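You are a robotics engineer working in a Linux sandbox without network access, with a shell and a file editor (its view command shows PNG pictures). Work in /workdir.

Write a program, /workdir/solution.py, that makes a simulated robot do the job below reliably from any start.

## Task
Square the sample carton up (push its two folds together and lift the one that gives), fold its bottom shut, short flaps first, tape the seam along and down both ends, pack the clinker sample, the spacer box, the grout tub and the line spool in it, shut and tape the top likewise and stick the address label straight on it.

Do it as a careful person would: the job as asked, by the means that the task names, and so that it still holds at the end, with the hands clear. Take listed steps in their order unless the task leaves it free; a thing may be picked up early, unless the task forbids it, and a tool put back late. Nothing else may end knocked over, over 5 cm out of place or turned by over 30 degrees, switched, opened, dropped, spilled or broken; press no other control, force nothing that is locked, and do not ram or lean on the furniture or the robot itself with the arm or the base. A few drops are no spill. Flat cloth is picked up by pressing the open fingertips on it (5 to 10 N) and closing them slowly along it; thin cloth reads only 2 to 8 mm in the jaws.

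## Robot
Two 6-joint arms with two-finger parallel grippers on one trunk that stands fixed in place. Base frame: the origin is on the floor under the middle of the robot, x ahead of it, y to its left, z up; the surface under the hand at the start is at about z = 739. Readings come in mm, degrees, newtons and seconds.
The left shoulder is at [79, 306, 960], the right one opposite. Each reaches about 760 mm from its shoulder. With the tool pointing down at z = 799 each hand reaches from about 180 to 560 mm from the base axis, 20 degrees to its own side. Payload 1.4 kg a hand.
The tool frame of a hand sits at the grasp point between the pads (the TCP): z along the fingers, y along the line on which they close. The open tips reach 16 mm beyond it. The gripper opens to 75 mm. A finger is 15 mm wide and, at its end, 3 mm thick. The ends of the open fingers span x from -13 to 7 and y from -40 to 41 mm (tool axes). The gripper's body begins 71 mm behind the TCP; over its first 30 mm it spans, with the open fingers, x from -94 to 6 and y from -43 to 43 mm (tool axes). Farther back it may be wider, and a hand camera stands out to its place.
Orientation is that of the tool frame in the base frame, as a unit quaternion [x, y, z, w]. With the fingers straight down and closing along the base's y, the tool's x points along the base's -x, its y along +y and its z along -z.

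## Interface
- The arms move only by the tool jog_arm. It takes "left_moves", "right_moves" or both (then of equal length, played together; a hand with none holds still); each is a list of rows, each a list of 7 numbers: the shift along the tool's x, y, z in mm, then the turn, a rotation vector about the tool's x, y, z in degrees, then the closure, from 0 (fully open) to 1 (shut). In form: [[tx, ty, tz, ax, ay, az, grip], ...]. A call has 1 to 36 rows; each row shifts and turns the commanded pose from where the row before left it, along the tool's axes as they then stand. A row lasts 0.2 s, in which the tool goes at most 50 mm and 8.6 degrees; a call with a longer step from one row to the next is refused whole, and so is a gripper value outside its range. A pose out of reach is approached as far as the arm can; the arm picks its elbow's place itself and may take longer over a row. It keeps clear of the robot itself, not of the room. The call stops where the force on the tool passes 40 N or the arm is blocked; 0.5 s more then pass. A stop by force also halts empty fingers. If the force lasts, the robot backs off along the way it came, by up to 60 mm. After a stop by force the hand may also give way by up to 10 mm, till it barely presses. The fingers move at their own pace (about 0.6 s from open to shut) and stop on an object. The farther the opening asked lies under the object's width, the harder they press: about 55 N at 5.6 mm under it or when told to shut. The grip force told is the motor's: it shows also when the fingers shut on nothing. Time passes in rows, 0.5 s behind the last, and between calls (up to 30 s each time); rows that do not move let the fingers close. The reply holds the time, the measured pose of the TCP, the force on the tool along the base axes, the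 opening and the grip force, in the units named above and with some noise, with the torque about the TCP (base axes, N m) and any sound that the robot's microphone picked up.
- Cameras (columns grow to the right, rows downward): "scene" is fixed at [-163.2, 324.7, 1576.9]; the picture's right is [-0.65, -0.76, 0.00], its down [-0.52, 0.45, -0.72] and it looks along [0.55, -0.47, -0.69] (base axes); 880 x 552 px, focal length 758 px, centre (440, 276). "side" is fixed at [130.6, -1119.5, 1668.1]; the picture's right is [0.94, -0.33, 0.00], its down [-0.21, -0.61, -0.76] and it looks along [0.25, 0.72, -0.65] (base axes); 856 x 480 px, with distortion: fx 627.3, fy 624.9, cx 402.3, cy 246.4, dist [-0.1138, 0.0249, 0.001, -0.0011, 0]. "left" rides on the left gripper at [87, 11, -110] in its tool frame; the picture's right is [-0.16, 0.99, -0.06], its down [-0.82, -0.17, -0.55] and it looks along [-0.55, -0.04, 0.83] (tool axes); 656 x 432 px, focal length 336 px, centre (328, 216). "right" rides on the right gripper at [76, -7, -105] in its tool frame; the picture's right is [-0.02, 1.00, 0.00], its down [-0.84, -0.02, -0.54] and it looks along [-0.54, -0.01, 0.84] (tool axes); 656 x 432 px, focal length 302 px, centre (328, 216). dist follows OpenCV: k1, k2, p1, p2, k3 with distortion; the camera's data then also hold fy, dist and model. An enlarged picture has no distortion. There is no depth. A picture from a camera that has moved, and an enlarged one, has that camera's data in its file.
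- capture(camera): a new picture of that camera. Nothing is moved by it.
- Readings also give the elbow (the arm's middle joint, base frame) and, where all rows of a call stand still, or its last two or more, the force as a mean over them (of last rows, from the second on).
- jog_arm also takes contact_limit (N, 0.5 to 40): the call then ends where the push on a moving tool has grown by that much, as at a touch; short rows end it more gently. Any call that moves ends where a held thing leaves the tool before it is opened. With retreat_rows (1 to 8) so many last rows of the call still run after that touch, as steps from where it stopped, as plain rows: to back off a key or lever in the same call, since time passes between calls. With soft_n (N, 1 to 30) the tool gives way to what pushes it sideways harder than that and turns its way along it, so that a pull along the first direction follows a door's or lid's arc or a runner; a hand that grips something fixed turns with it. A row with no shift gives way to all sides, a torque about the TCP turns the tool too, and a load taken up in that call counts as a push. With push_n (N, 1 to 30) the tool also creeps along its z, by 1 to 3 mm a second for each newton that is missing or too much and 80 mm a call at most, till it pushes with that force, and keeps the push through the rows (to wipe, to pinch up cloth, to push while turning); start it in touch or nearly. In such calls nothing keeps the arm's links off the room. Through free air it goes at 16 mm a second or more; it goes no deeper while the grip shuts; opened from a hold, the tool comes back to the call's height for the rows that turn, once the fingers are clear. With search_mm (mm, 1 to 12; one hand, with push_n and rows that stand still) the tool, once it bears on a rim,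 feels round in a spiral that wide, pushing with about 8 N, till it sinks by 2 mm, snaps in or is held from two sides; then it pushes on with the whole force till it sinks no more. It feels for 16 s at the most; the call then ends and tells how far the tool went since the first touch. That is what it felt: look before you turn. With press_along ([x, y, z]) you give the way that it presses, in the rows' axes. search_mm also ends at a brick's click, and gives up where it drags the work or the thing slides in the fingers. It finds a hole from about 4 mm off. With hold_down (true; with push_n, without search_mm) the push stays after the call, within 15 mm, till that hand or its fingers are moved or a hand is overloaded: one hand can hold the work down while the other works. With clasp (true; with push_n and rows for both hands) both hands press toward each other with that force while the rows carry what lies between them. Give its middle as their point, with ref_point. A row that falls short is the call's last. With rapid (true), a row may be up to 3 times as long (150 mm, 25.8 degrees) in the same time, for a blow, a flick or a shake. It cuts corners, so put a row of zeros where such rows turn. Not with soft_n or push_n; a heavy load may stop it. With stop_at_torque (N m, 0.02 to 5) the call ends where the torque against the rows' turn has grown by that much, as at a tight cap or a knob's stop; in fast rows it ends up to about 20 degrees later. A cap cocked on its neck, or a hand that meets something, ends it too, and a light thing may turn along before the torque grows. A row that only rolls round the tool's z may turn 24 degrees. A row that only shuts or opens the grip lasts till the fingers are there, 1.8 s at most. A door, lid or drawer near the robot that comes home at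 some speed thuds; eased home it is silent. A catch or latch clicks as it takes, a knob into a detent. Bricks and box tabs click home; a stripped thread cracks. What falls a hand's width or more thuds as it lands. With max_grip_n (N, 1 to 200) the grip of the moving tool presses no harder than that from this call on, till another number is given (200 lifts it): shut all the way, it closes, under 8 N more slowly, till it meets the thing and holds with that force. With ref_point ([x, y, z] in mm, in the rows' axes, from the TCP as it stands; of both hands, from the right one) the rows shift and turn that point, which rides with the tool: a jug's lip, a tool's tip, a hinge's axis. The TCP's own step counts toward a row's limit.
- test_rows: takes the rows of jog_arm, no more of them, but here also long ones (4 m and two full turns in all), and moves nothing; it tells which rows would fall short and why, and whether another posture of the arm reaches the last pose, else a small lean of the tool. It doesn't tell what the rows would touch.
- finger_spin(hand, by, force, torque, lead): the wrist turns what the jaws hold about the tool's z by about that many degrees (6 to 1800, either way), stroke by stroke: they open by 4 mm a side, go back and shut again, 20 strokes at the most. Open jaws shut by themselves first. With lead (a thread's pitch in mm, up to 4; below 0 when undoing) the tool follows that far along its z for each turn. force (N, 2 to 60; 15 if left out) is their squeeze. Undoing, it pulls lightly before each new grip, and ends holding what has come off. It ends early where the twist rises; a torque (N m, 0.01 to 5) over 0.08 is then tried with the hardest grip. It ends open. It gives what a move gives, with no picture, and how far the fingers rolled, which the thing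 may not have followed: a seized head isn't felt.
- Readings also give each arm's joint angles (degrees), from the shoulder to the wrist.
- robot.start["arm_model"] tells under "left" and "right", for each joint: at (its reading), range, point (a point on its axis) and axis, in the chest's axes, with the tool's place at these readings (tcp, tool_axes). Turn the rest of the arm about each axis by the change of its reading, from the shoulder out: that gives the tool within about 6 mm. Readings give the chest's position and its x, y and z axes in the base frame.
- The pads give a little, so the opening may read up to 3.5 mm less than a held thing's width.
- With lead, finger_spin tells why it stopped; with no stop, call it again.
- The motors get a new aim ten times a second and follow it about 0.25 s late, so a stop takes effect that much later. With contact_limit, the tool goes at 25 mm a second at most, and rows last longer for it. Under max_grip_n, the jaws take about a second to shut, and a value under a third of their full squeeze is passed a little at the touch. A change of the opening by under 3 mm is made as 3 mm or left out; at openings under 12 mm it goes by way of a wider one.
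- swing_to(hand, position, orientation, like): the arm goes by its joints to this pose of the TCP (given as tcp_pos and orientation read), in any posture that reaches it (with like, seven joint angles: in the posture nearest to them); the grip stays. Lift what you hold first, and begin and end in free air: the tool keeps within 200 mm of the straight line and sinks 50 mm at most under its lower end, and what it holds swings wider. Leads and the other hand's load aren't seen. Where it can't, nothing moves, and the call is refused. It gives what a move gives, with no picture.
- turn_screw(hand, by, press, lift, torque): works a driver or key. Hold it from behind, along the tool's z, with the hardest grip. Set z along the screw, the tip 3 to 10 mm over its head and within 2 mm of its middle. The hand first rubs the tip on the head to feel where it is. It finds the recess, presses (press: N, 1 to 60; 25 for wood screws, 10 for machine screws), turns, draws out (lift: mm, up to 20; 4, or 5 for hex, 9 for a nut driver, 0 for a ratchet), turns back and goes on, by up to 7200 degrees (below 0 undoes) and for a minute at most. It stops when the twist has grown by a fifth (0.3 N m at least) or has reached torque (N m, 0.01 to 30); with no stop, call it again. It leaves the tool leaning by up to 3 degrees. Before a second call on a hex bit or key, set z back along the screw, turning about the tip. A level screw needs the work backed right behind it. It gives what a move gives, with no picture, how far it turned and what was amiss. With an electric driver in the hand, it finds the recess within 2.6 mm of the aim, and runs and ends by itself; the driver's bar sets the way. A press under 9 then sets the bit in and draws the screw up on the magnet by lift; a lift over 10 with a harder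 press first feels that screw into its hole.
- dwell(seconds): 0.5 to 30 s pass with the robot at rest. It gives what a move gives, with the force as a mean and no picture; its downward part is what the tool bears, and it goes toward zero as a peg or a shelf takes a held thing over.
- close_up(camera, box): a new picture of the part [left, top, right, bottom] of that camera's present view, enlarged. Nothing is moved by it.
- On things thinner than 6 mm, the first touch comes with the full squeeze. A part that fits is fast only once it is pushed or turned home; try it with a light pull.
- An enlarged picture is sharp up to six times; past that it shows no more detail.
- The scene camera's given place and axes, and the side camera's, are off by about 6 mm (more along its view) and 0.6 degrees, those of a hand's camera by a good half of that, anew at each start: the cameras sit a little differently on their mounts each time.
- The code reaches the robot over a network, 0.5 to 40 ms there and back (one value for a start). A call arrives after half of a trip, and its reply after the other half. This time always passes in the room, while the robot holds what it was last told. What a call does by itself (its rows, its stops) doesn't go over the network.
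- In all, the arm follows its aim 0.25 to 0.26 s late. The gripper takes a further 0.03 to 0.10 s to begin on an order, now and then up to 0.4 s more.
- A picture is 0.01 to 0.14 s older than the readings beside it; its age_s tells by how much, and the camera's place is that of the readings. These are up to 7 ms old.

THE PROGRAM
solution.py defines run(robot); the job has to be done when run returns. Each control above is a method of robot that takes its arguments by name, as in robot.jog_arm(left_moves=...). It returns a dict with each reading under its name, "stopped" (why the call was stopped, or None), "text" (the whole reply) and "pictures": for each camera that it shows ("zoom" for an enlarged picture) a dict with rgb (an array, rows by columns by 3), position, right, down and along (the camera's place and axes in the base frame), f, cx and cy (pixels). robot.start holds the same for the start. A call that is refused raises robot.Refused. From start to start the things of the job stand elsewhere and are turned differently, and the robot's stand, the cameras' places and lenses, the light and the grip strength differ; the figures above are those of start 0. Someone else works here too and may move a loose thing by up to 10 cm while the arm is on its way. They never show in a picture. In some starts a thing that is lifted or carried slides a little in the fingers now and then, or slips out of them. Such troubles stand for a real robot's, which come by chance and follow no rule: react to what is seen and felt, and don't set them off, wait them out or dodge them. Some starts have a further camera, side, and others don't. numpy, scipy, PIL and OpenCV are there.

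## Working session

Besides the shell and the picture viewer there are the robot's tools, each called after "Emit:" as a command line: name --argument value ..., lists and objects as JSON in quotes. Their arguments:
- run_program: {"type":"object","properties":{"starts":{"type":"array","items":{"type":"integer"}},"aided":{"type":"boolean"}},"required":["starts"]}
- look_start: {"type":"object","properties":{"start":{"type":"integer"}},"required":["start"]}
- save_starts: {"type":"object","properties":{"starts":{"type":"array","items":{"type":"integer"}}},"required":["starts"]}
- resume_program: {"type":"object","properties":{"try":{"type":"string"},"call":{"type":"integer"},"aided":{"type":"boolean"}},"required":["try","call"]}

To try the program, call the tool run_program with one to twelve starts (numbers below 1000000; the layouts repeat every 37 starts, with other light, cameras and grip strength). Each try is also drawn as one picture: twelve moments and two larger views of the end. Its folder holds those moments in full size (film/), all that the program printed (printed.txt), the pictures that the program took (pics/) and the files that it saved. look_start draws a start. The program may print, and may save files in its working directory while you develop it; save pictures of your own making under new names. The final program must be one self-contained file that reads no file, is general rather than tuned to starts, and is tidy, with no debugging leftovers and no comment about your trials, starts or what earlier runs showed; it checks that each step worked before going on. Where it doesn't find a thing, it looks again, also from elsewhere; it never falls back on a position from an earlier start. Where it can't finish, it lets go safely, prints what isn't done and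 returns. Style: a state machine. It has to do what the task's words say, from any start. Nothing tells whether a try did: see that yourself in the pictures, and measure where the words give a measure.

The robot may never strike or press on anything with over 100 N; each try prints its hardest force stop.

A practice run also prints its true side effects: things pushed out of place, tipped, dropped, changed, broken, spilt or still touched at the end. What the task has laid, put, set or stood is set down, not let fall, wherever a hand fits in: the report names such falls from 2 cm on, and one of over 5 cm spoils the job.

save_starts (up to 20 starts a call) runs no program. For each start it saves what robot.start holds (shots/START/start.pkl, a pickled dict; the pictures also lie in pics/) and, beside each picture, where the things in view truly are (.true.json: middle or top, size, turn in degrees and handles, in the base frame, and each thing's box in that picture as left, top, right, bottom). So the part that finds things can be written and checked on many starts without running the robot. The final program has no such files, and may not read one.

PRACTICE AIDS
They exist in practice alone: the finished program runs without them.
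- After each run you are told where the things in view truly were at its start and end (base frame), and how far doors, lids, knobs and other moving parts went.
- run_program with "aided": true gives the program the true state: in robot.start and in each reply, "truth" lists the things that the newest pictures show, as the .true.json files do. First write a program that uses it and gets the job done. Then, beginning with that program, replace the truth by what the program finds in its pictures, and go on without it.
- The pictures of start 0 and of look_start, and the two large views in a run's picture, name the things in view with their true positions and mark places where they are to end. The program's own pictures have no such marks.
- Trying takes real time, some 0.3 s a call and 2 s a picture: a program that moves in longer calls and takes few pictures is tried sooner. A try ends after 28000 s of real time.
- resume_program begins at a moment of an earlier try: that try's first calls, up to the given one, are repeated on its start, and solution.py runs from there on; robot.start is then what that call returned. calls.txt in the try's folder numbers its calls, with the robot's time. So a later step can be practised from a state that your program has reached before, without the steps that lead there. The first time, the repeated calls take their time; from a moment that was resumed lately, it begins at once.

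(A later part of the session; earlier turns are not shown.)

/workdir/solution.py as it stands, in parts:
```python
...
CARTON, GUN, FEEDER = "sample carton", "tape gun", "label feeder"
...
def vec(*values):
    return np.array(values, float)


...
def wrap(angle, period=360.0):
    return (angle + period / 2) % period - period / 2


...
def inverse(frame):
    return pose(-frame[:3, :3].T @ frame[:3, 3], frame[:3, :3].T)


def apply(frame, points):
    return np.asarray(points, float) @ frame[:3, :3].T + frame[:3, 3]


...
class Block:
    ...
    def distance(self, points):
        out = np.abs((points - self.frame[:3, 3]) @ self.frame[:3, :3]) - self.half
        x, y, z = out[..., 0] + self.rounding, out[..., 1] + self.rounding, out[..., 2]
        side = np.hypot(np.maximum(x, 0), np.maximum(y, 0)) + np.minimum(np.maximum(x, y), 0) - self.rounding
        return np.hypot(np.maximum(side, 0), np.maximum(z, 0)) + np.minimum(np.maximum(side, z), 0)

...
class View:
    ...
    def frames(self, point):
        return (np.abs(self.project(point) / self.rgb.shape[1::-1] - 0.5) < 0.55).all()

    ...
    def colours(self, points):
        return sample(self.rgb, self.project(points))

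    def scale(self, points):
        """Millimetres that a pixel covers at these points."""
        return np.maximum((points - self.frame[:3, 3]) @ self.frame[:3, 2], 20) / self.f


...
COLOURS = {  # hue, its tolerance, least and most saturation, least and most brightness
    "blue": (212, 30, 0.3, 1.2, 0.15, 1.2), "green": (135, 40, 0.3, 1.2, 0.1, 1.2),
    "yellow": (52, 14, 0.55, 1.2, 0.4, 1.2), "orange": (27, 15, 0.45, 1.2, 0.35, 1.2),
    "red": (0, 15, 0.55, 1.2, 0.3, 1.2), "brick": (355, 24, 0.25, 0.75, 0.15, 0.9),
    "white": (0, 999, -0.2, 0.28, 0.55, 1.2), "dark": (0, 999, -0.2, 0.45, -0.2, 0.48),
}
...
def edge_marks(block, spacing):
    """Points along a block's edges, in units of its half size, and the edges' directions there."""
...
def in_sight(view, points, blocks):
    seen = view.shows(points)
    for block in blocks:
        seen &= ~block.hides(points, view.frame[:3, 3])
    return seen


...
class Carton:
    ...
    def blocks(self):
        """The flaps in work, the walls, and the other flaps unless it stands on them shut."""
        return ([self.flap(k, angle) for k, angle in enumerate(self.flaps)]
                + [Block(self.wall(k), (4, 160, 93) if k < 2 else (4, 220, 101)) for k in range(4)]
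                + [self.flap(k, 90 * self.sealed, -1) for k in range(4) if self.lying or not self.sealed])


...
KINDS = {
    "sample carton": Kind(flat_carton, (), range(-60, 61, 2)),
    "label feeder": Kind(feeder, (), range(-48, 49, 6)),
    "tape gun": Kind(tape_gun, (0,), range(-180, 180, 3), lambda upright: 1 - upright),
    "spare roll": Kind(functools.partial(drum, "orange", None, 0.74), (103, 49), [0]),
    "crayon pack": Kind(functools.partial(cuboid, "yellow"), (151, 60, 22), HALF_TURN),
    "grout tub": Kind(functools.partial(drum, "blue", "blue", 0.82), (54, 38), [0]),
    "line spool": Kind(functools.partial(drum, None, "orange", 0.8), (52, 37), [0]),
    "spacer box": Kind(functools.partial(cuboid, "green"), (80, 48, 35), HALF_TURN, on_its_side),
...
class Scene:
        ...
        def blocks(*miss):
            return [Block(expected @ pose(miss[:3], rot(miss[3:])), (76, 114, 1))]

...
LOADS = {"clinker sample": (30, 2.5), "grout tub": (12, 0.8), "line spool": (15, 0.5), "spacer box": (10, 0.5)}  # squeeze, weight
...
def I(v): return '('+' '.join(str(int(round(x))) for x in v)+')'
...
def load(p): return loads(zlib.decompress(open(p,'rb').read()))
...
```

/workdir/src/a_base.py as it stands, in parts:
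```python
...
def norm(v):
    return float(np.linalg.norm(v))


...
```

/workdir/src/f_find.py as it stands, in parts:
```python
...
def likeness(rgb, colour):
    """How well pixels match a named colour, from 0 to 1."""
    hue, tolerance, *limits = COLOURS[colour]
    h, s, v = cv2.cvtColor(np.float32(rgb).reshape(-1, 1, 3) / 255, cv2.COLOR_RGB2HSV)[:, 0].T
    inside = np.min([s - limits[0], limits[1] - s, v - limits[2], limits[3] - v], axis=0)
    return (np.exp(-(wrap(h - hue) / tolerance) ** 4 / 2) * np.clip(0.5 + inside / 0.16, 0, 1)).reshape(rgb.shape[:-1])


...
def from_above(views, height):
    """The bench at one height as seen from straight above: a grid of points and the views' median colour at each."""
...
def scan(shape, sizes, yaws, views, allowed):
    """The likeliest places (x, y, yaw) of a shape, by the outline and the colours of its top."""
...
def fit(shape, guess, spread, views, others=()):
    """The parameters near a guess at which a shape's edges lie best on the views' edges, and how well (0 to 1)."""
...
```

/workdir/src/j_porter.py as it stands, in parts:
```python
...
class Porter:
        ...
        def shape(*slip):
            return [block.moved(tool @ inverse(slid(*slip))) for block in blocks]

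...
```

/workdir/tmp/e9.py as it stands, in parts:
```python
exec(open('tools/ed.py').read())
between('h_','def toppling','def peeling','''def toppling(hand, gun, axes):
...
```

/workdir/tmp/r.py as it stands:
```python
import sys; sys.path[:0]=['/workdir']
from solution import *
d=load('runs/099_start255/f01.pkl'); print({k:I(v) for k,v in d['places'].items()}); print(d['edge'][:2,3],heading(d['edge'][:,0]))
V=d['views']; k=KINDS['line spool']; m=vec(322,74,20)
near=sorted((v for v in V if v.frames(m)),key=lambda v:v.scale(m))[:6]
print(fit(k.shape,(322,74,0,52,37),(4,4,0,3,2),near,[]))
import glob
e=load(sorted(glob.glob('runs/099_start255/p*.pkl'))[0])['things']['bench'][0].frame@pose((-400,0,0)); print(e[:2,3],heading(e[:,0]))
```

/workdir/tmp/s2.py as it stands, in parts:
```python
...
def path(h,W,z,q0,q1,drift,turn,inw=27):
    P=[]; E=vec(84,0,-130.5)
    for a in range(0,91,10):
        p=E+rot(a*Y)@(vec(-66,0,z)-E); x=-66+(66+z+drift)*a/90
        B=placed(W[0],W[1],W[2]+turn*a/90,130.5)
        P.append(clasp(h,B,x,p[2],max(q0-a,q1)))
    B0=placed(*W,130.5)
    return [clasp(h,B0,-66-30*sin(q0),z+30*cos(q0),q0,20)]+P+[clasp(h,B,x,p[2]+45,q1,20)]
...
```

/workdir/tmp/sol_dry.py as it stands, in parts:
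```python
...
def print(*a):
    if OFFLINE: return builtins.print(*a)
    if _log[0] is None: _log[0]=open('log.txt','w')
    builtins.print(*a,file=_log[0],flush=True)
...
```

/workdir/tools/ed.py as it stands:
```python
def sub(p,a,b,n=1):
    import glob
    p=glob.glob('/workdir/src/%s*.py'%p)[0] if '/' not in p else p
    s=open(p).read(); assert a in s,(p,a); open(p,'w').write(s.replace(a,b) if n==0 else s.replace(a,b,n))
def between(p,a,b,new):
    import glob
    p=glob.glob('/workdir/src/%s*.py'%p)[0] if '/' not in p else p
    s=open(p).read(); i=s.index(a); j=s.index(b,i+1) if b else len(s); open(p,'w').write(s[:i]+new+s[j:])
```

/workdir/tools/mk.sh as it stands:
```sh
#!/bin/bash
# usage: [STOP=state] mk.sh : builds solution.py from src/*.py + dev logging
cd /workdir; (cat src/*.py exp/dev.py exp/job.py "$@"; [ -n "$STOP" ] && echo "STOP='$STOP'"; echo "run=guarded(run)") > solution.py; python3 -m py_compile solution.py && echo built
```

```bash
cd /workdir && sed -n 1,10p src/f_find.py; cat >> tmp/r.py <<'EOF'
g,pic=from_above(V,35); i,j=np.unravel_index(np.linalg.norm(g[...,:2]-(322,76),axis=2).argmin(),g.shape[:2])
print(scan(k.shape,k.sizes,k.yaws,V,lambda g:np.ones(g.shape[:2])))
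print(scan(k.shape,k.sizes,k.yaws,V,lambda g:np.linalg.norm(g[...,:2]-(322,76),axis=2)<40))
print(cv2.cvtColor(np.float32(pic[i-12:i+13:3,j][None])/255,cv2.COLOR_RGB2HSV).round(2), likeness(pic[i-12:i+13:3,j],'orange').round(2))
a=cv2.resize(np.uint8(pic[max(0,i-60):i+100,j-100:j+100,::-1]),None,fx=3,fy=3); cv2.imwrite('tmp/m.jpg',a)
EOF
python3 tmp/r.py | tail -14
```

```text
# ---------------------------------------------------------------- finding things

COLOURS = {  # hue, its tolerance, least and most saturation, least and most brightness
    "blue": (212, 30, 0.3, 1.2, 0.15, 1.2), "green": (135, 40, 0.3, 1.2, 0.1, 1.2),
    "yellow": (52, 14, 0.55, 1.2, 0.4, 1.2), "orange": (27, 15, 0.45, 1.2, 0.35, 1.2),
    "red": (0, 15, 0.55, 1.2, 0.3, 1.2), "brick": (355, 24, 0.25, 0.75, 0.15, 0.9),
    "white": (0, 999, -0.2, 0.28, 0.55, 1.2), "dark": (0, 999, -0.2, 0.45, -0.2, 0.48),
}
[ 208. -202.] -6.000000000000001
(array([321.1,  77. ,   0. ,  49.6,  38. ]), np.float32(0.67226124))
[ 210. -198.] -6.000000000000001
[(np.float64(376.0), np.float64(-844.0), 0), (np.float64(400.0), np.float64(-854.0), 0), (np.float64(772.0), np.float64(-862.0), 0)]
[(np.float64(322.0), np.float64(76.0), 0)]
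[[[45.   0.   0.9]
  [18.5  0.5  0.9]
  [14.3  0.4  0.9]
  [21.   0.3  0.9]
  [17.3  0.3  0.9]
  [16.5  0.3  0.9]
  [23.9  0.4  0.9]
  [17.4  0.3  0.9]
  [37.5  0.2  0.8]]] [0.  0.5 0.3 0.  0.  0.  0.1 0.  0. ]
```

View /workdir/tmp/m.jpg

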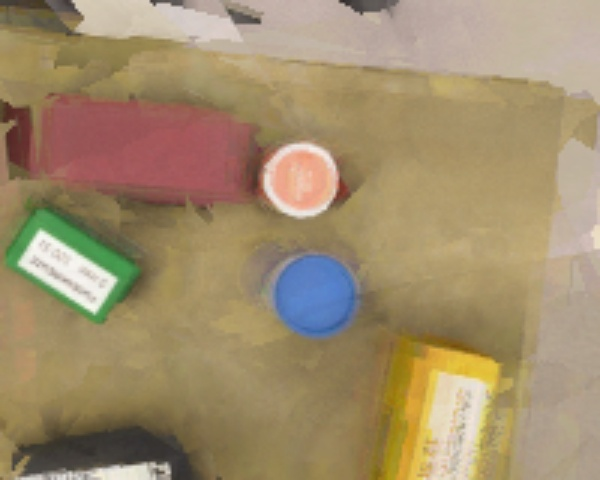

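```bash
cd /workdir && ls runs/*/*.pkl | sed -E 's/.*\///; s/[0-9]+//g' | sort | uniq -c | sort -rn | head -5; cat > tmp/col.py <<'EOF'
import sys,glob,json; sys.path[:0]=['/workdir']
from solution import *
import builtins
# median top colours of the things in the survey pictures (told poses), per start
rows={}
for r in sorted(glob.glob('runs/09[5679]_*')):
    P=sorted(glob.glob(r+'/p*.pkl'))
    if not P: continue
    D=[load(p) for p in P[:2]]; d=D[0]
    for n in (*LOADS,GUN,'spare roll','crayon pack'):
        if n not in d['things']: continue
        b=d['things'][n][1 if n=='line spool' else 0]; m,_=edge_marks(b,6); m=m[m[:,2]>0.95]; pts=apply(b.frame,m*b.half*((0.6,0.6,1) if n=='line spool' else (0.83,0.83,1)))
        C=[np.median(v.colours(pts[None]).reshape(-1,3),axis=0) for e in D for v in e['views'] if n in e['things'] and norm((e['things'][n][0].frame-d['things'][n][0].frame)[:3,3])<3 and in_sight(v,pts,e['carton'].blocks()).mean()>0.8]
        if C: rows.setdefault(n,[]).append(np.median(C,axis=0))
for n,C in rows.items():
    C=np.float32(C); H=cv2.cvtColor(C[None]/255,cv2.COLOR_RGB2HSV)[0]; col=[b.colour for b in KINDS[n].shape(0,0,0,*KINDS[n].sizes) if b.colour][0]
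    H[:,0]=wrap(H[:,0]-COLOURS[col][0])+COLOURS[col][0]
    builtins.print(n,len(C),col,*[np.percentile(H[:,k],(0,10,50,90,100)).round(2 if k else 0).tolist() for k in range(3)],'like',np.sort(likeness(C,col))[:4].astype(float).round(2).tolist())
EOF
python3 tmp/col.py
```

```text
   2920 p.pkl
    132 f.pkl
      6 survey.pkl
      3 cal.pkl
      2 h.pkl
clinker sample 44 brick [346.0, 353.0, 365.0, 372.0, 378.0] [0.27, 0.37, 0.44, 0.5, 0.57] [0.35, 0.39, 0.5, 0.63, 0.66] like [0.63, 0.63, 0.79, 0.81]
grout tub 48 blue [32.0, 209.0, 217.0, 220.0, 354.0] [0.06, 0.49, 0.58, 0.65, 0.69] [0.39, 0.47, 0.57, 0.66, 0.94] like [0.0, 0.0, 0.72, 0.83]
line spool 46 orange [8.0, 13.0, 19.0, 27.0, 32.0] [0.49, 0.59, 0.71, 0.81, 0.87] [0.65, 0.73, 0.9, 0.98, 1.0] like [0.2, 0.59, 0.61, 0.66]
spacer box 48 green [29.0, 112.0, 127.0, 140.0, 146.0] [0.22, 0.34, 0.48, 0.55, 0.64] [0.35, 0.4, 0.49, 0.62, 0.65] like [0.0, 0.01, 0.12, 0.32]
tape gun 44 orange [22.0, 24.0, 31.0, 35.0, 39.0] [0.34, 0.54, 0.67, 0.8, 0.89] [0.56, 0.66, 0.76, 0.92, 1.0] like [0.0, 0.46, 0.46, 0.8]
spare roll 48 orange [21.0, 24.0, 30.0, 35.0, 47.0] [0.43, 0.5, 0.59, 0.64, 0.68] [0.58, 0.68, 0.83, 0.93, 0.99] like [0.12, 0.38, 0.4, 0.6]
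crayon pack 42 yellow [34.0, 38.0, 44.0, 51.0, 55.0] [0.18, 0.55, 0.71, 0.83, 0.87] [0.67, 0.71, 0.85, 0.96, 0.99] like [0.0, 0.0, 0.0, 0.01]
```

```bash
cd /workdir && cat > tmp/e.py <<'EOF'
exec(open('tools/ed.py').read())
if '"salmon"' not in open('src/f_find.py').read():
    sub('f_', '''"dark": (0, 999, -0.2, 0.45, -0.2, 0.48),''', '''"dark": (0, 999, -0.2, 0.45, -0.2, 0.48),
    "salmon": (19, 20, 0.25, 1.2, 0.5, 1.2),''')
    sub('g_', 'drum, None, "orange", 0.8', 'drum, None, "salmon", 0.8')
EOF
python3 tmp/e.py; tools/mk.sh; cat > tmp/sp.py <<'EOF'
import sys,glob; sys.path[:0]=['/workdir']
from solution import *
import builtins
seen=set()
for f in sorted(glob.glob('runs/09*/f*.pkl'),reverse=True):
    r=f.split('/')[1]
    if r in seen: continue
    try: d=load(f)
    except Exception as e: continue
    if len(d['views'])<15: continue
    seen.add(r); k=KINDS['line spool']; V=d['views']
    oth=[b for n,B in d['things'].items() if n not in('bench','backdrop','line spool') for b in B]
    al=lambda g:(np.min([b.distance(g*(1,1,0)+20*Z) for b in oth],axis=0)>5)*(apply(inverse(d['edge']),g)[...,0]>0)
    out=[]
    for s in scan(k.shape,k.sizes,k.yaws,V,al):
        m=vec(*s[:2],20); near=sorted((v for v in V if v.frames(m)),key=lambda v:v.scale(m))[:6]
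        p,q=fit(k.shape,(*s,*k.sizes),(4,4,0,3,2),near,oth); out.append(I(p[:2])+'%.2f'%q)
    builtins.print(r,*out,flush=True)
EOF
timeout 500 python3 tmp/sp.py
```

```text
built
099_start255 (321 77)0.68
095_start188 (610 86)0.58
091_start20 (560 19)0.62
```

```bash
cd /workdir && tools/mk.sh && rm -rf old/src_102 && cp -r src old/src_102 && timeout 300 python3 -u tools/dry.py 1 2 | cut -c1-200
```

```text
built
1 n574 41s W1 sq 0/35/12 0/16/-36 R:gun/0 R:gun/0 R:gun/0 R:tub L:spo R:spo L:sam [1] R:sam L:box [3] R:box R:gun/0 R:gun/0
2 n502 47s W0 (1 7 -26) sq 0/35/-24 0/16/-24 R:gun/10 R:tub [2] R:spo [4] R:sam L:box [1] R:box R:gun/10
```

Emit:
run_program --starts '[260,261,262,263,264,265,266,267,268,269,270,271]'

```text
start 260: the program ran to its end; ended at 1608 s after 1435 calls; force stops 0; side effects: none; picture: runs/102_start260/film.png
truly, at the start (base frame, mm): sample carton middle [503.0, -78.0, 737.0], turned -64.0 degrees; clinker sample middle [403.0, 163.0, 748.0], turned 91.0 degrees; sample carton inside top [463.0, -98.0, 819.0], turned -64.0 degrees; spacer box middle [503.0, 113.0, 753.0], turned -76.0 degrees; grout tub middle [470.0, 234.0, 756.0], turned 104.0 degrees; line spool middle [352.0, 319.0, 753.0], turned -140.0 degrees; address label middle [578.0, 221.0, 811.0], turned -94.0 degrees; sample carton left bottom flap middle [411.0, -90.0, 744.0], turned to 0.0 degrees (shut 90.0, open 0.0); sample carton front bottom flap middle [421.0, -118.0, 737.0], turned to 0.0 degrees (shut 90.0, open 0.0); sample carton left wall middle [489.0, -51.0, 744.0], turned to 2.0 degrees (shut 90.0, open 0.0); sample carton back bottom flap middle [492.0, -261.0, 747.0], turned to 0.0 degrees (shut 90.0, open 0.0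); sample carton left top flap middle [567.0, -12.0, 744.0], turned to 0.0 degrees (shut 90.0, open 0.0); sample carton right bottom flap middle [509.0, -287.0, 740.0], turned to -0.0 degrees (shut 90.0, open 0.0); sample carton front top flap middle [584.0, -37.0, 737.0], turned to 0.0 degrees (shut 90.0, open 0.0); sample carton back wall middle [574.0, -221.0, 747.0], turned to 178.0 degrees (shut 90.0, open 0.0); sample carton right wall middle [587.0, -248.0, 740.0], turned to 2.0 degrees (shut 90.0, open 0.0)
truly, at the end (base frame, mm): sample carton middle [547.0, -156.0, 788.0], turned -55.0 degrees; clinker sample middle [449.0, -198.0, 755.0], turned -57.0 degrees; sample carton inside top [480.0, -203.0, 743.0], turned -55.0 degrees; spacer box middle [401.0, -62.0, 753.0], turned -87.0 degrees; grout tub middle [509.0, -271.0, 763.0], turned 17.0 degrees; line spool middle [470.0, -121.0, 761.0], turned -17.0 degrees; address label middle [578.0, 221.0, 811.0], turned -94.0 degrees; sample carton back top flap middle [407.0, -251.0, 879.0], turned to -7.5 degrees (shut 90.0, open 0.0); crayon pack middle [547.0, 402.0, 746.0], turned 23.0 degrees; sample carton back wall middle [411.0, -248.0, 788.0], turned to 89.1 degrees (shut 90.0, open 0.0); red tape gun middle [530.0, -536.0, 764.0], turned 40.0 degrees; sample carton right top flap middle [543.0, -294.0, 875.0], turned to -0.0 degrees (shut 90.0, open 0.0); sample carton back bottom flap middle [444.0, -225.0, 737.0], turned to 90.1 degrees (shut 90.0, open 0.0); sample carton right wall middle [543.0, -294.0, 788.0], turned to 90.9 degrees (shut 90.0, open 0.0); label feeder middle [604.0, 219.0, 773.0], turned -94.0 degrees; sample carton left top flap middle [415.0, -111.0, 875.0], turned to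 1.2 degrees (shut 90.0, open 0.0)
truly, parts that move: sample carton left bottom flap turns from 90 (shut) to 0 (open) degrees: 0 at the start, -0.5 to 127.6 on the way, 89.8 at the end; sample carton front bottom flap turns from 90 (shut) to 0 (open) degrees: 0 at the start, -21.3 to 90.3 on the way, 90.1 at the end; sample carton left wall turns from 90 (shut) to 0 (open) degrees: 2 at the start, 2 to 135 on the way, 90.9 at the end; sample carton back bottom flap turns from 90 (shut) to 0 (open) degrees: 0 at the start, -20.7 to 90.3 on the way, 90.1 at the end; sample carton left top flap turns from 90 (shut) to 0 (open) degrees: 0 at the start, 0 to 1.3 on the way, 1.2 at the end; sample carton right bottom flap turns from 90 (shut) to 0 (open) degrees: -0 at the start, -0.2 to 125.6 on the way, 89.8 at the end; sample carton front top flap turns from 90 (shut) to 0 (open) degrees: 0 at the start, -20.3 to 12.6 on the way, -8 at the end; sample carton back wall turns from 90 (shut) to 0 (open) degrees: 178 at the start, 45 to 178 on the way, 89.1 at the end

start 261: the program ran to its end; ended at 1618 s after 1338 calls; force stops 0; side effects: none; picture: runs/102_start261/film.png
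truly, at the start (base frame, mm): sample carton middle [464.0, -227.0, 736.0], turned -54.0 degrees; clinker sample middle [412.0, -7.0, 747.0], turned -177.0 degrees; sample carton inside top [428.0, -253.0, 818.0], turned -54.0 degrees; spacer box middle [496.0, 95.0, 751.0], turned -67.0 degrees; grout tub middle [356.0, 69.0, 754.0], turned 119.0 degrees; line spool middle [510.0, -17.0, 753.0], turned 60.0 degrees; address label middle [612.0, 21.0, 809.0], turned -78.0 degrees; sample carton left bottom flap middle [375.0, -254.0, 743.0], turned to 0.0 degrees (shut 90.0, open 0.0); sample carton front bottom flap middle [390.0, -281.0, 736.0], turned to 0.0 degrees (shut 90.0, open 0.0); sample carton left wall middle [446.0, -203.0, 743.0], turned to 2.0 degrees (shut 90.0, open 0.0); sample carton back bottom flap middle [484.0, -410.0, 746.0], turned to 0.0 degrees (shut 90.0, open 0.0); sample carton left top flap middle [517.0, -151.0, 743.0], turned to 0.0 degrees (shut 90.0, open 0.0); sample carton front top flap middle [538.0, -173.0, 736.0], turned to 0.0 degrees (shut 90.0, open 0.0); sample carton back wall middle [558.0, -356.0, 746.0], turned to 178.0 degrees (shut 90.0, open 0.0); sample carton right wall middle [576.0, -381.0, 739.0], turned to 2.0 degrees (shut 90.0, open 0.0); crayon pack middle [550.0, 256.0, 745.0], turned -22.0 degrees
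truly, at the end (base frame, mm): sample carton middle [551.0, -183.0, 787.0], turned -59.0 degrees; clinker sample middle [447.0, -220.0, 754.0], turned -60.0 degrees; sample carton inside top [480.0, -225.0, 742.0], turned -59.0 degrees; spacer box middle [520.0, -211.0, 756.0], turned 121.0 degrees; grout tub middle [508.0, -296.0, 762.0], turned 75.0 degrees; line spool middle [480.0, -145.0, 761.0], turned 166.0 degrees; address label middle [448.0, -244.0, 839.0], turned -148.0 degrees; sample carton back wall middle [412.0, -270.0, 787.0], turned to 91.7 degrees (shut 90.0, open 0.0); sample carton back top flap middle [447.0, -249.0, 837.0], turned to 90.2 degrees (shut 90.0, open 0.0); crayon pack middle [550.0, 256.0, 745.0], turned -22.0 degrees; sample carton right top flap middle [517.0, -288.0, 833.0], turned to 89.9 degrees (shut 90.0, open 0.0); sample carton back bottom flap middle [447.0, -249.0, 736.0], turned to 90.0 degrees (shut 90.0, open 0.0); sample carton right wall middle [538.0, -323.0, 787.0], turned to 88.3 degrees (shut 90.0, open 0.0); sample carton left top flap middle [446.0, -165.0, 833.0], turned to 89.9 degrees (shut 90.0, open 0.0); sample carton front top flap middle [516.0, -204.0, 837.0], turned to 90.2 degrees (shut 90.0, open 0.0); red tape gun middle [574.0, -619.0, 763.0], turned 21.0 degrees
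truly, parts that move: sample carton left bottom flap turns from 90 (shut) to 0 (open) degrees: 0 at the start, 0 to 127.1 on the way, 89.7 at the end; sample carton front bottom flap turns from 90 (shut) to 0 (open) degrees: 0 at the start, -21.3 to 90.3 on the way, 90 at the end; sample carton left wall turns from 90 (shut) to 0 (open) degrees: 2 at the start, 2 to 135 on the way, 88.3 at the end; sample carton back bottom flap turns from 90 (shut) to 0 (open) degrees: 0 at the start, -20.6 to 90.3 on the way, 90 at the end; sample carton left top flap turns from 90 (shut) to 0 (open) degrees: 0 at the start, -1.3 to 120.4 on the way, 89.9 at the end; sample carton front top flap turns from 90 (shut) to 0 (open) degrees: 0 at the start, -20.3 to 90.3 on the way, 90.2 at the end; sample carton back wall turns from 90 (shut) to 0 (open) degrees: 178 at the start, 45 to 178 on the way, 91.7 at the end; sample carton right wall turns from 90 (shut) to 0 (open) degrees: 2 at the start, 2 to 135 on the way, 88.3 at the end

start 262: the program ran to its end; ended at 1700 s after 1463 calls; force stops 0; side effects: none; picture: runs/102_start262/film.png
truly, at the start (base frame, mm): sample carton middle [474.0, -252.0, 750.0], turned -118.0 degrees; clinker sample middle [454.0, 81.0, 761.0], turned 70.0 degrees; sample carton inside top [434.0, -231.0, 832.0], turned -118.0 degrees; spacer box middle [511.0, -60.0, 766.0], turned -84.0 degrees; grout tub middle [432.0, 209.0, 767.0], turned -30.0 degrees; line spool middle [608.0, 90.0, 766.0], turned 172.0 degrees; address label middle [612.0, -35.0, 823.0], turned -92.0 degrees; sample carton front bottom flap middle [393.0, -209.0, 750.0], turned to 0.0 degrees (shut 90.0, open 0.0); sample carton back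 bottom flap middle [318.0, -350.0, 759.0], turned to 0.0 degrees (shut 90.0, open 0.0); sample carton left bottom flap middle [411.0, -184.0, 757.0], turned to 0.0 degrees (shut 90.0, open 0.0); sample carton left wall middle [488.0, -225.0, 757.0], turned to 2.0 degrees (shut 90.0, open 0.0); sample carton back wall middle [399.0, -393.0, 759.0], turned to 178.0 degrees (shut 90.0, open 0.0); sample carton left top flap middle [565.0, -266.0, 757.0], turned to 0.0 degrees (shut 90.0, open 0.0); sample carton front top flap middle [554.0, -294.0, 750.0], turned to 0.0 degrees (shut 90.0, open 0.0); sample carton back top flap middle [479.0, -436.0, 759.0], turned to 0.0 degrees (shut 90.0, open 0.0); label feeder middle [638.0, -36.0, 786.0], turned -92.0 degrees
truly, at the end (base frame, mm): sample carton middle [537.0, -172.0, 801.0], turned -55.0 degrees; clinker sample middle [437.0, -215.0, 768.0], turned 121.0 degrees; sample carton inside top [470.0, -219.0, 756.0], turned -55.0 degrees; spacer box middle [507.0, -201.0, 772.0], turned -57.0 degrees; grout tub middle [497.0, -280.0, 774.0], turned -101.0 degrees; line spool middle [467.0, -134.0, 773.0], turned -6.0 degrees; address label middle [435.0, -237.0, 853.0], turned -144.0 degrees; red tape gun middle [414.0, -643.0, 777.0], turned 10.0 degrees; sample carton back wall middle [399.0, -261.0, 801.0], turned to 87.8 degrees (shut 90.0, open 0.0); sample carton back top flap middle [432.0, -237.0, 851.0], turned to 90.2 degrees (shut 90.0, open 0.0); sample carton right top flap middle [510.0, -274.0, 847.0], turned to 89.9 degrees (shut 90.0, open 0.0); sample carton back bottom flap middle [432.0, -237.0, 750.0], turned to 90.0 degrees (shut 90.0, open 0.0); sample carton right wall middle [532.0,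 -308.0, 801.0], turned to 92.2 degrees (shut 90.0, open 0.0); sample carton left top flap middle [426.0, -159.0, 847.0], turned to 89.9 degrees (shut 90.0, open 0.0); sample carton front top flap middle [503.0, -195.0, 851.0], turned to 90.2 degrees (shut 90.0, open 0.0); sample carton left wall middle [404.0, -125.0, 801.0], turned to 92.2 degrees (shut 90.0, open 0.0)
truly, parts that move: sample carton front bottom flap turns from 90 (shut) to 0 (open) degrees: 0 at the start, -21.2 to 90.3 on the way, 90 at the end; sample carton back bottom flap turns from 90 (shut) to 0 (open) degrees: 0 at the start, -21.2 to 90.3 on the way, 90 at the end; sample carton left bottom flap turns from 90 (shut) to 0 (open) degrees: 0 at the start, 0 to 127.1 on the way, 89.7 at the end; sample carton left wall turns from 90 (shut) to 0 (open) degrees: 2 at the start, 2 to 135 on the way, 92.2 at the end; sample carton back wall turns from 90 (shut) to 0 (open) degrees: 178 at the start, 45 to 178 on the way, 87.8 at the end; sample carton left top flap turns from 90 (shut) to 0 (open) degrees: 0 at the start, -2 to 123.1 on the way, 89.9 at the end; sample carton front top flap turns from 90 (shut) to 0 (open) degrees: 0 at the start, -20.6 to 90.3 on the way, 90.2 at the end; sample carton back top flap turns from 90 (shut) to 0 (open) degrees: 0 at the start, -21.3 to 90.3 on the way, 90.2 at the end

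start 263: the program ran to its end; ended at 1834 s after 1586 calls; force stops 0; side effects: none; picture: runs/102_start263/film.png
truly, at the start (base frame, mm): sample carton middle [358.0, -124.0, 737.0], turned -82.0 degrees; clinker sample middle [323.0, 127.0, 747.0], turned -91.0 degrees; sample carton inside top [314.0, -130.0, 818.0], turned -82.0 degrees; spacer box middle [471.0, 233.0, 753.0], turned 93.0 degrees; grout tub middle [590.0, 248.0, 753.0], turned -60.0 degrees; line spool middle [436.0, 146.0, 752.0], turned -93.0 degrees; address label middle [537.0, 105.0, 810.0], turned -95.0 degrees; sample carton left wall middle [354.0, -94.0, 743.0], turned to 2.0 degrees (shut 90.0, open 0.0); sample carton left bottom flap middle [268.0, -106.0, 743.0], turned to 0.0 degrees (shut 90.0, open 0.0); sample carton front bottom flap middle [268.0, -137.0, 737.0], turned to 0.0 degrees (shut 90.0, open 0.0); sample carton left top flap middle [441.0, -82.0, 743.0], turned to 0.0 degrees (shut 90.0, open 0.0); sample carton front top flap middle [449.0, -111.0, 737.0], turned to 0.0 degrees (shut 90.0, open 0.0); crayon pack middle [492.0, 327.0, 746.0], turned 0.0 degrees; label feeder middle [563.0, 102.0, 772.0], turned -95.0 degrees; sample carton back wall middle [381.0, -282.0, 746.0], turned to 178.0 degrees (shut 90.0, open 0.0); sample carton back bottom flap middle [290.0, -295.0, 746.0], turned to 0.0 degrees (shut 90.0, open 0.0)
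truly, at the end (base frame, mm): sample carton middle [537.0, -179.0, 787.0], turned -55.0 degrees; clinker sample middle [431.0, -217.0, 754.0], turned -56.0 degrees; sample carton inside top [470.0, -225.0, 743.0], turned -55.0 degrees; spacer box middle [500.0, -201.0, 760.0], turned 125.0 degrees; grout tub middle [499.0, -288.0, 760.0], turned 139.0 degrees; line spool middle [457.0, -137.0, 760.0], turned -58.0 degrees; address label middle [435.0, -244.0, 840.0], turned -144.0 degrees; crayon pack middle [492.0, 327.0, 746.0], turned 0.0 degrees; sample carton back wall middle [400.0, -269.0, 787.0], turned to 88.8 degrees (shut 90.0, open 0.0); sample carton back top flap middle [434.0, -246.0, 838.0], turned to 90.2 degrees (shut 90.0, open 0.0); red tape gun middle [518.0, -491.0, 764.0], turned 42.0 degrees; sample carton right top flap middle [510.0, -282.0, 834.0], turned to 89.9 degrees (shut 90.0, open 0.0); sample carton back bottom flap middle [434.0, -246.0, 737.0], turned to 90.0 degrees (shut 90.0, open 0.0); sample carton right wall middle [532.0, -316.0, 787.0], turned to 91.2 degrees (shut 90.0, open 0.0); sample carton left top flap middle [427.0, -166.0, 834.0], turned to 89.9 degrees (shut 90.0, open 0.0); sample carton front top flap middle [503.0, -202.0, 838.0], turned to 90.2 degrees (shut 90.0, open 0.0)
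truly, parts that move: sample carton left wall turns from 90 (shut) to 0 (open) degrees: 2 at the start, 2 to 135 on the way, 91.2 at the end; sample carton left bottom flap turns from 90 (shut) to 0 (open) degrees: 0 at the start, -1.3 to 127.5 on the way, 89.7 at the end; sample carton front bottom flap turns from 90 (shut) to 0 (open) degrees: 0 at the start, -21.3 to 90.3 on the way, 90 at the end; sample carton left top flap turns from 90 (shut) to 0 (open) degrees: 0 at the start, 0 to 123.1 on the way, 89.9 at the end; sample carton front top flap turns from 90 (shut) to 0 (open) degrees: 0 at the start, -20.3 to 90.3 on the way, 90.2 at the end; sample carton back wall turns from 90 (shut) to 0 (open) degrees: 178 at the start, 45 to 178 on the way, 88.8 at the end; sample carton back bottom flap turns from 90 (shut) to 0 (open) degrees: 0 at the start, -20.7 to 90.3 on the way, 90 at the end; sample carton right bottom flap turns from 90 (shut) to 0 (open) degrees: -0 at the start, -0 to 125.8 on the way, 89.7 at the end

start 264: the program ran to its end; ended at 1758 s after 1537 calls; force stops 0; side effects: none; picture: runs/102_start264/film.png
truly, at the start (base frame, mm): sample carton middle [442.0, -138.0, 744.0], turned -100.0 degrees; clinker sample middle [339.0, 53.0, 754.0], turned -102.0 degrees; sample carton inside top [398.0, -131.0, 826.0], turned -100.0 degrees; spacer box middle [470.0, 28.0, 759.0], turned 0.0 degrees; grout tub middle [336.0, 240.0, 762.0], turned -161.0 degrees; line spool middle [459.0, 159.0, 760.0], turned 166.0 degrees; address label middle [568.0, 96.0, 817.0], turned -88.0 degrees; sample carton back bottom flap middle [325.0, -281.0, 753.0], turned to 0.0 degrees (shut 90.0, open 0.0); sample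 carton front bottom flap middle [352.0, -123.0, 744.0], turned to 0.0 degrees (shut 90.0, open 0.0); sample carton left bottom flap middle [361.0, -94.0, 751.0], turned to 0.0 degrees (shut 90.0, open 0.0); sample carton back wall middle [415.0, -296.0, 753.0], turned to 178.0 degrees (shut 90.0, open 0.0); sample carton right bottom flap middle [324.0, -311.0, 747.0], turned to -0.0 degrees (shut 90.0, open 0.0); sample carton left wall middle [447.0, -108.0, 751.0], turned to 2.0 degrees (shut 90.0, open 0.0); sample carton right wall middle [410.0, -326.0, 747.0], turned to 2.0 degrees (shut 90.0, open 0.0); sample carton back top flap middle [505.0, -311.0, 753.0], turned to 0.0 degrees (shut 90.0, open 0.0); sample carton front top flap middle [532.0, -153.0, 744.0], turned to 0.0 degrees (shut 90.0, open 0.0)
truly, at the end (base frame, mm): sample carton middle [530.0, -182.0, 794.0], turned -55.0 degrees; clinker sample middle [432.0, -222.0, 762.0], turned 123.0 degrees; sample carton inside top [463.0, -229.0, 750.0], turned -55.0 degrees; spacer box middle [499.0, -210.0, 766.0], turned 125.0 degrees; grout tub middle [487.0, -295.0, 769.0], turned 129.0 degrees; line spool middle [455.0, -145.0, 767.0], turned -85.0 degrees; address label middle [428.0, -248.0, 847.0], turned -146.0 degrees; crayon pack middle [493.0, 303.0, 753.0], turned -6.0 degrees; sample carton back wall middle [394.0, -273.0, 794.0], turned to 89.0 degrees (shut 90.0, open 0.0); sample carton back top flap middle [427.0, -250.0, 845.0], turned to 90.2 degrees (shut 90.0, open 0.0); red tape gun middle [481.0, -581.0, 771.0], turned 6.0 degrees; sample carton right top flap middle [503.0, -286.0, 841.0], turned to 89.9 degrees (shut 90.0, open 0.0); sample carton back bottom flap middle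 [427.0, -250.0, 744.0], turned to 90.0 degrees (shut 90.0, open 0.0); sample carton right wall middle [525.0, -320.0, 794.0], turned to 91.0 degrees (shut 90.0, open 0.0); sample carton left top flap middle [421.0, -170.0, 841.0], turned to 89.9 degrees (shut 90.0, open 0.0); sample carton front top flap middle [497.0, -205.0, 845.0], turned to 90.2 degrees (shut 90.0, open 0.0)
truly, parts that move: sample carton back bottom flap turns from 90 (shut) to 0 (open) degrees: 0 at the start, -20 to 90.3 on the way, 90 at the end; sample carton front bottom flap turns from 90 (shut) to 0 (open) degrees: 0 at the start, -21.5 to 90.3 on the way, 90 at the end; sample carton left bottom flap turns from 90 (shut) to 0 (open) degrees: 0 at the start, 0 to 128.4 on the way, 89.7 at the end; sample carton back wall turns from 90 (shut) to 0 (open) degrees: 178 at the start, 45 to 178 on the way, 89 at the end; sample carton right bottom flap turns from 90 (shut) to 0 (open) degrees: -0 at the start, -0.7 to 125.5 on the way, 89.7 at the end; sample carton left wall turns from 90 (shut) to 0 (open) degrees: 2 at the start, 2 to 135 on the way, 91 at the end; sample carton right wall turns from 90 (shut) to 0 (open) degrees: 2 at the start, 2 to 135 on the way, 91 at the end; sample carton back top flap turns from 90 (shut) to 0 (open) degrees: 0 at the start, -20.9 to 90.3 on the way, 90.2 at the end

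start 265: the program ran to its end; ended at 1771 s after 1510 calls; force stops 0; side effects: none; picture: runs/102_start265/film.png
truly, at the start (base frame, mm): sample carton middle [454.0, -256.0, 735.0], turned -83.0 degrees; clinker sample middle [338.0, 4.0, 746.0], turned -62.0 degrees; sample carton inside top [410.0, -261.0, 817.0], turned -83.0 degrees; spacer box middle [475.0, 82.0, 751.0], turned 93.0 degrees; grout tub middle [513.0, -91.0, 753.0], turned -160.0 degrees; line spool middle [425.0, 188.0, 750.0], turned -156.0 degrees; address label middle [591.0, -38.0, 808.0], turned -94.0 degrees; sample carton left bottom flap middle [364.0, -236.0, 742.0], turned to 0.0 degrees (shut 90.0, open 0.0); sample carton front bottom flap middle [364.0, -267.0, 735.0], turned to 0.0 degrees (shut 90.0, open 0.0); sample carton left wall middle [451.0, -226.0, 742.0], turned to 2.0 degrees (shut 90.0, open 0.0); sample carton back bottom flap middle [383.0, -425.0, 744.0], turned to 0.0 degrees (shut 90.0, open 0.0); sample carton back wall middle [473.0, -415.0, 744.0], turned to 178.0 degrees (shut 90.0, open 0.0); sample carton left top flap middle [537.0, -215.0, 742.0], turned to 0.0 degrees (shut 90.0, open 0.0); sample carton right bottom flap middle [390.0, -455.0, 738.0], turned to -0.0 degrees (shut 90.0, open 0.0); sample carton front top flap middle [545.0, -245.0, 735.0], turned to 0.0 degrees (shut 90.0, open 0.0); sample carton right wall middle [477.0, -445.0, 738.0], turned to 2.0 degrees (shut 90.0, open 0.0)
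truly, at the end (base frame, mm): sample carton middle [535.0, -179.0, 785.0], turned -55.0 degrees; clinker sample middle [431.0, -220.0, 753.0], turned -56.0 degrees; sample carton inside top [468.0, -226.0, 741.0], turned -55.0 degrees; spacer box middle [501.0, -207.0, 758.0], turned 125.0 degrees; grout tub middle [499.0, -291.0, 760.0], turned 114.0 degrees; line spool middle [464.0, -143.0, 757.0], turned -78.0 degrees; address label middle [433.0, -246.0, 838.0], turned -146.0 degrees; sample carton back wall middle [398.0, -269.0, 785.0], turned to 88.4 degrees (shut 90.0, open 0.0); sample carton back top flap middle [432.0, -245.0, 836.0], turned to 90.2 degrees (shut 90.0, open 0.0); red tape gun middle [472.0, -601.0, 762.0], turned -16.0 degrees; sample carton right top flap middle [509.0, -282.0, 832.0], turned to 89.9 degrees (shut 90.0, open 0.0); sample carton back bottom flap middle [432.0, -245.0, 735.0], turned to 90.0 degrees (shut 90.0, open 0.0); sample carton right wall middle [531.0, -316.0, 785.0], turned to 91.6 degrees (shut 90.0, open 0.0); sample carton left top flap middle [425.0, -166.0, 832.0], turned to 89.9 degrees (shut 90.0, open 0.0); sample carton right bottom flap middle [509.0, -282.0, 739.0], turned to 89.7 degrees (shut 90.0, open 0.0); sample carton front top flap middle [502.0, -202.0, 836.0], turned to 90.2 degrees (shut 90.0, open 0.0)
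truly, parts that move: sample carton left bottom flap turns from 90 (shut) to 0 (open) degrees: 0 at the start, -1.8 to 127.1 on the way, 89.7 at the end; sample carton front bottom flap turns from 90 (shut) to 0 (open) degrees: 0 at the start, -21.4 to 90.3 on the way, 90 at the end; sample carton left wall turns from 90 (shut) to 0 (open) degrees: 2 at the start, 2 to 135 on the way, 91.6 at the end; sample carton back bottom flap turns from 90 (shut) to 0 (open) degrees: 0 at the start, -20.7 to 90.3 on the way, 90 at the end; sample carton back wall turns from 90 (shut) to 0 (open) degrees: 178 at the start, 45 to 178 on the way, 88.4 at the end; sample carton left top flap turns from 90 (shut) to 0 (open) degrees: 0 at the start, -2.7 to 120.9 on the way, 89.9 at the end; sample carton right bottom flap turns from 90 (shut) to 0 (open) degrees: -0 at the start, -0.1 to 126.2 on the way, 89.7 at the end; sample carton front top flap turns from 90 (shut) to 0 (open) degrees: 0 at the start, -20.5 to 90.3 on the way, 90.2 at the end

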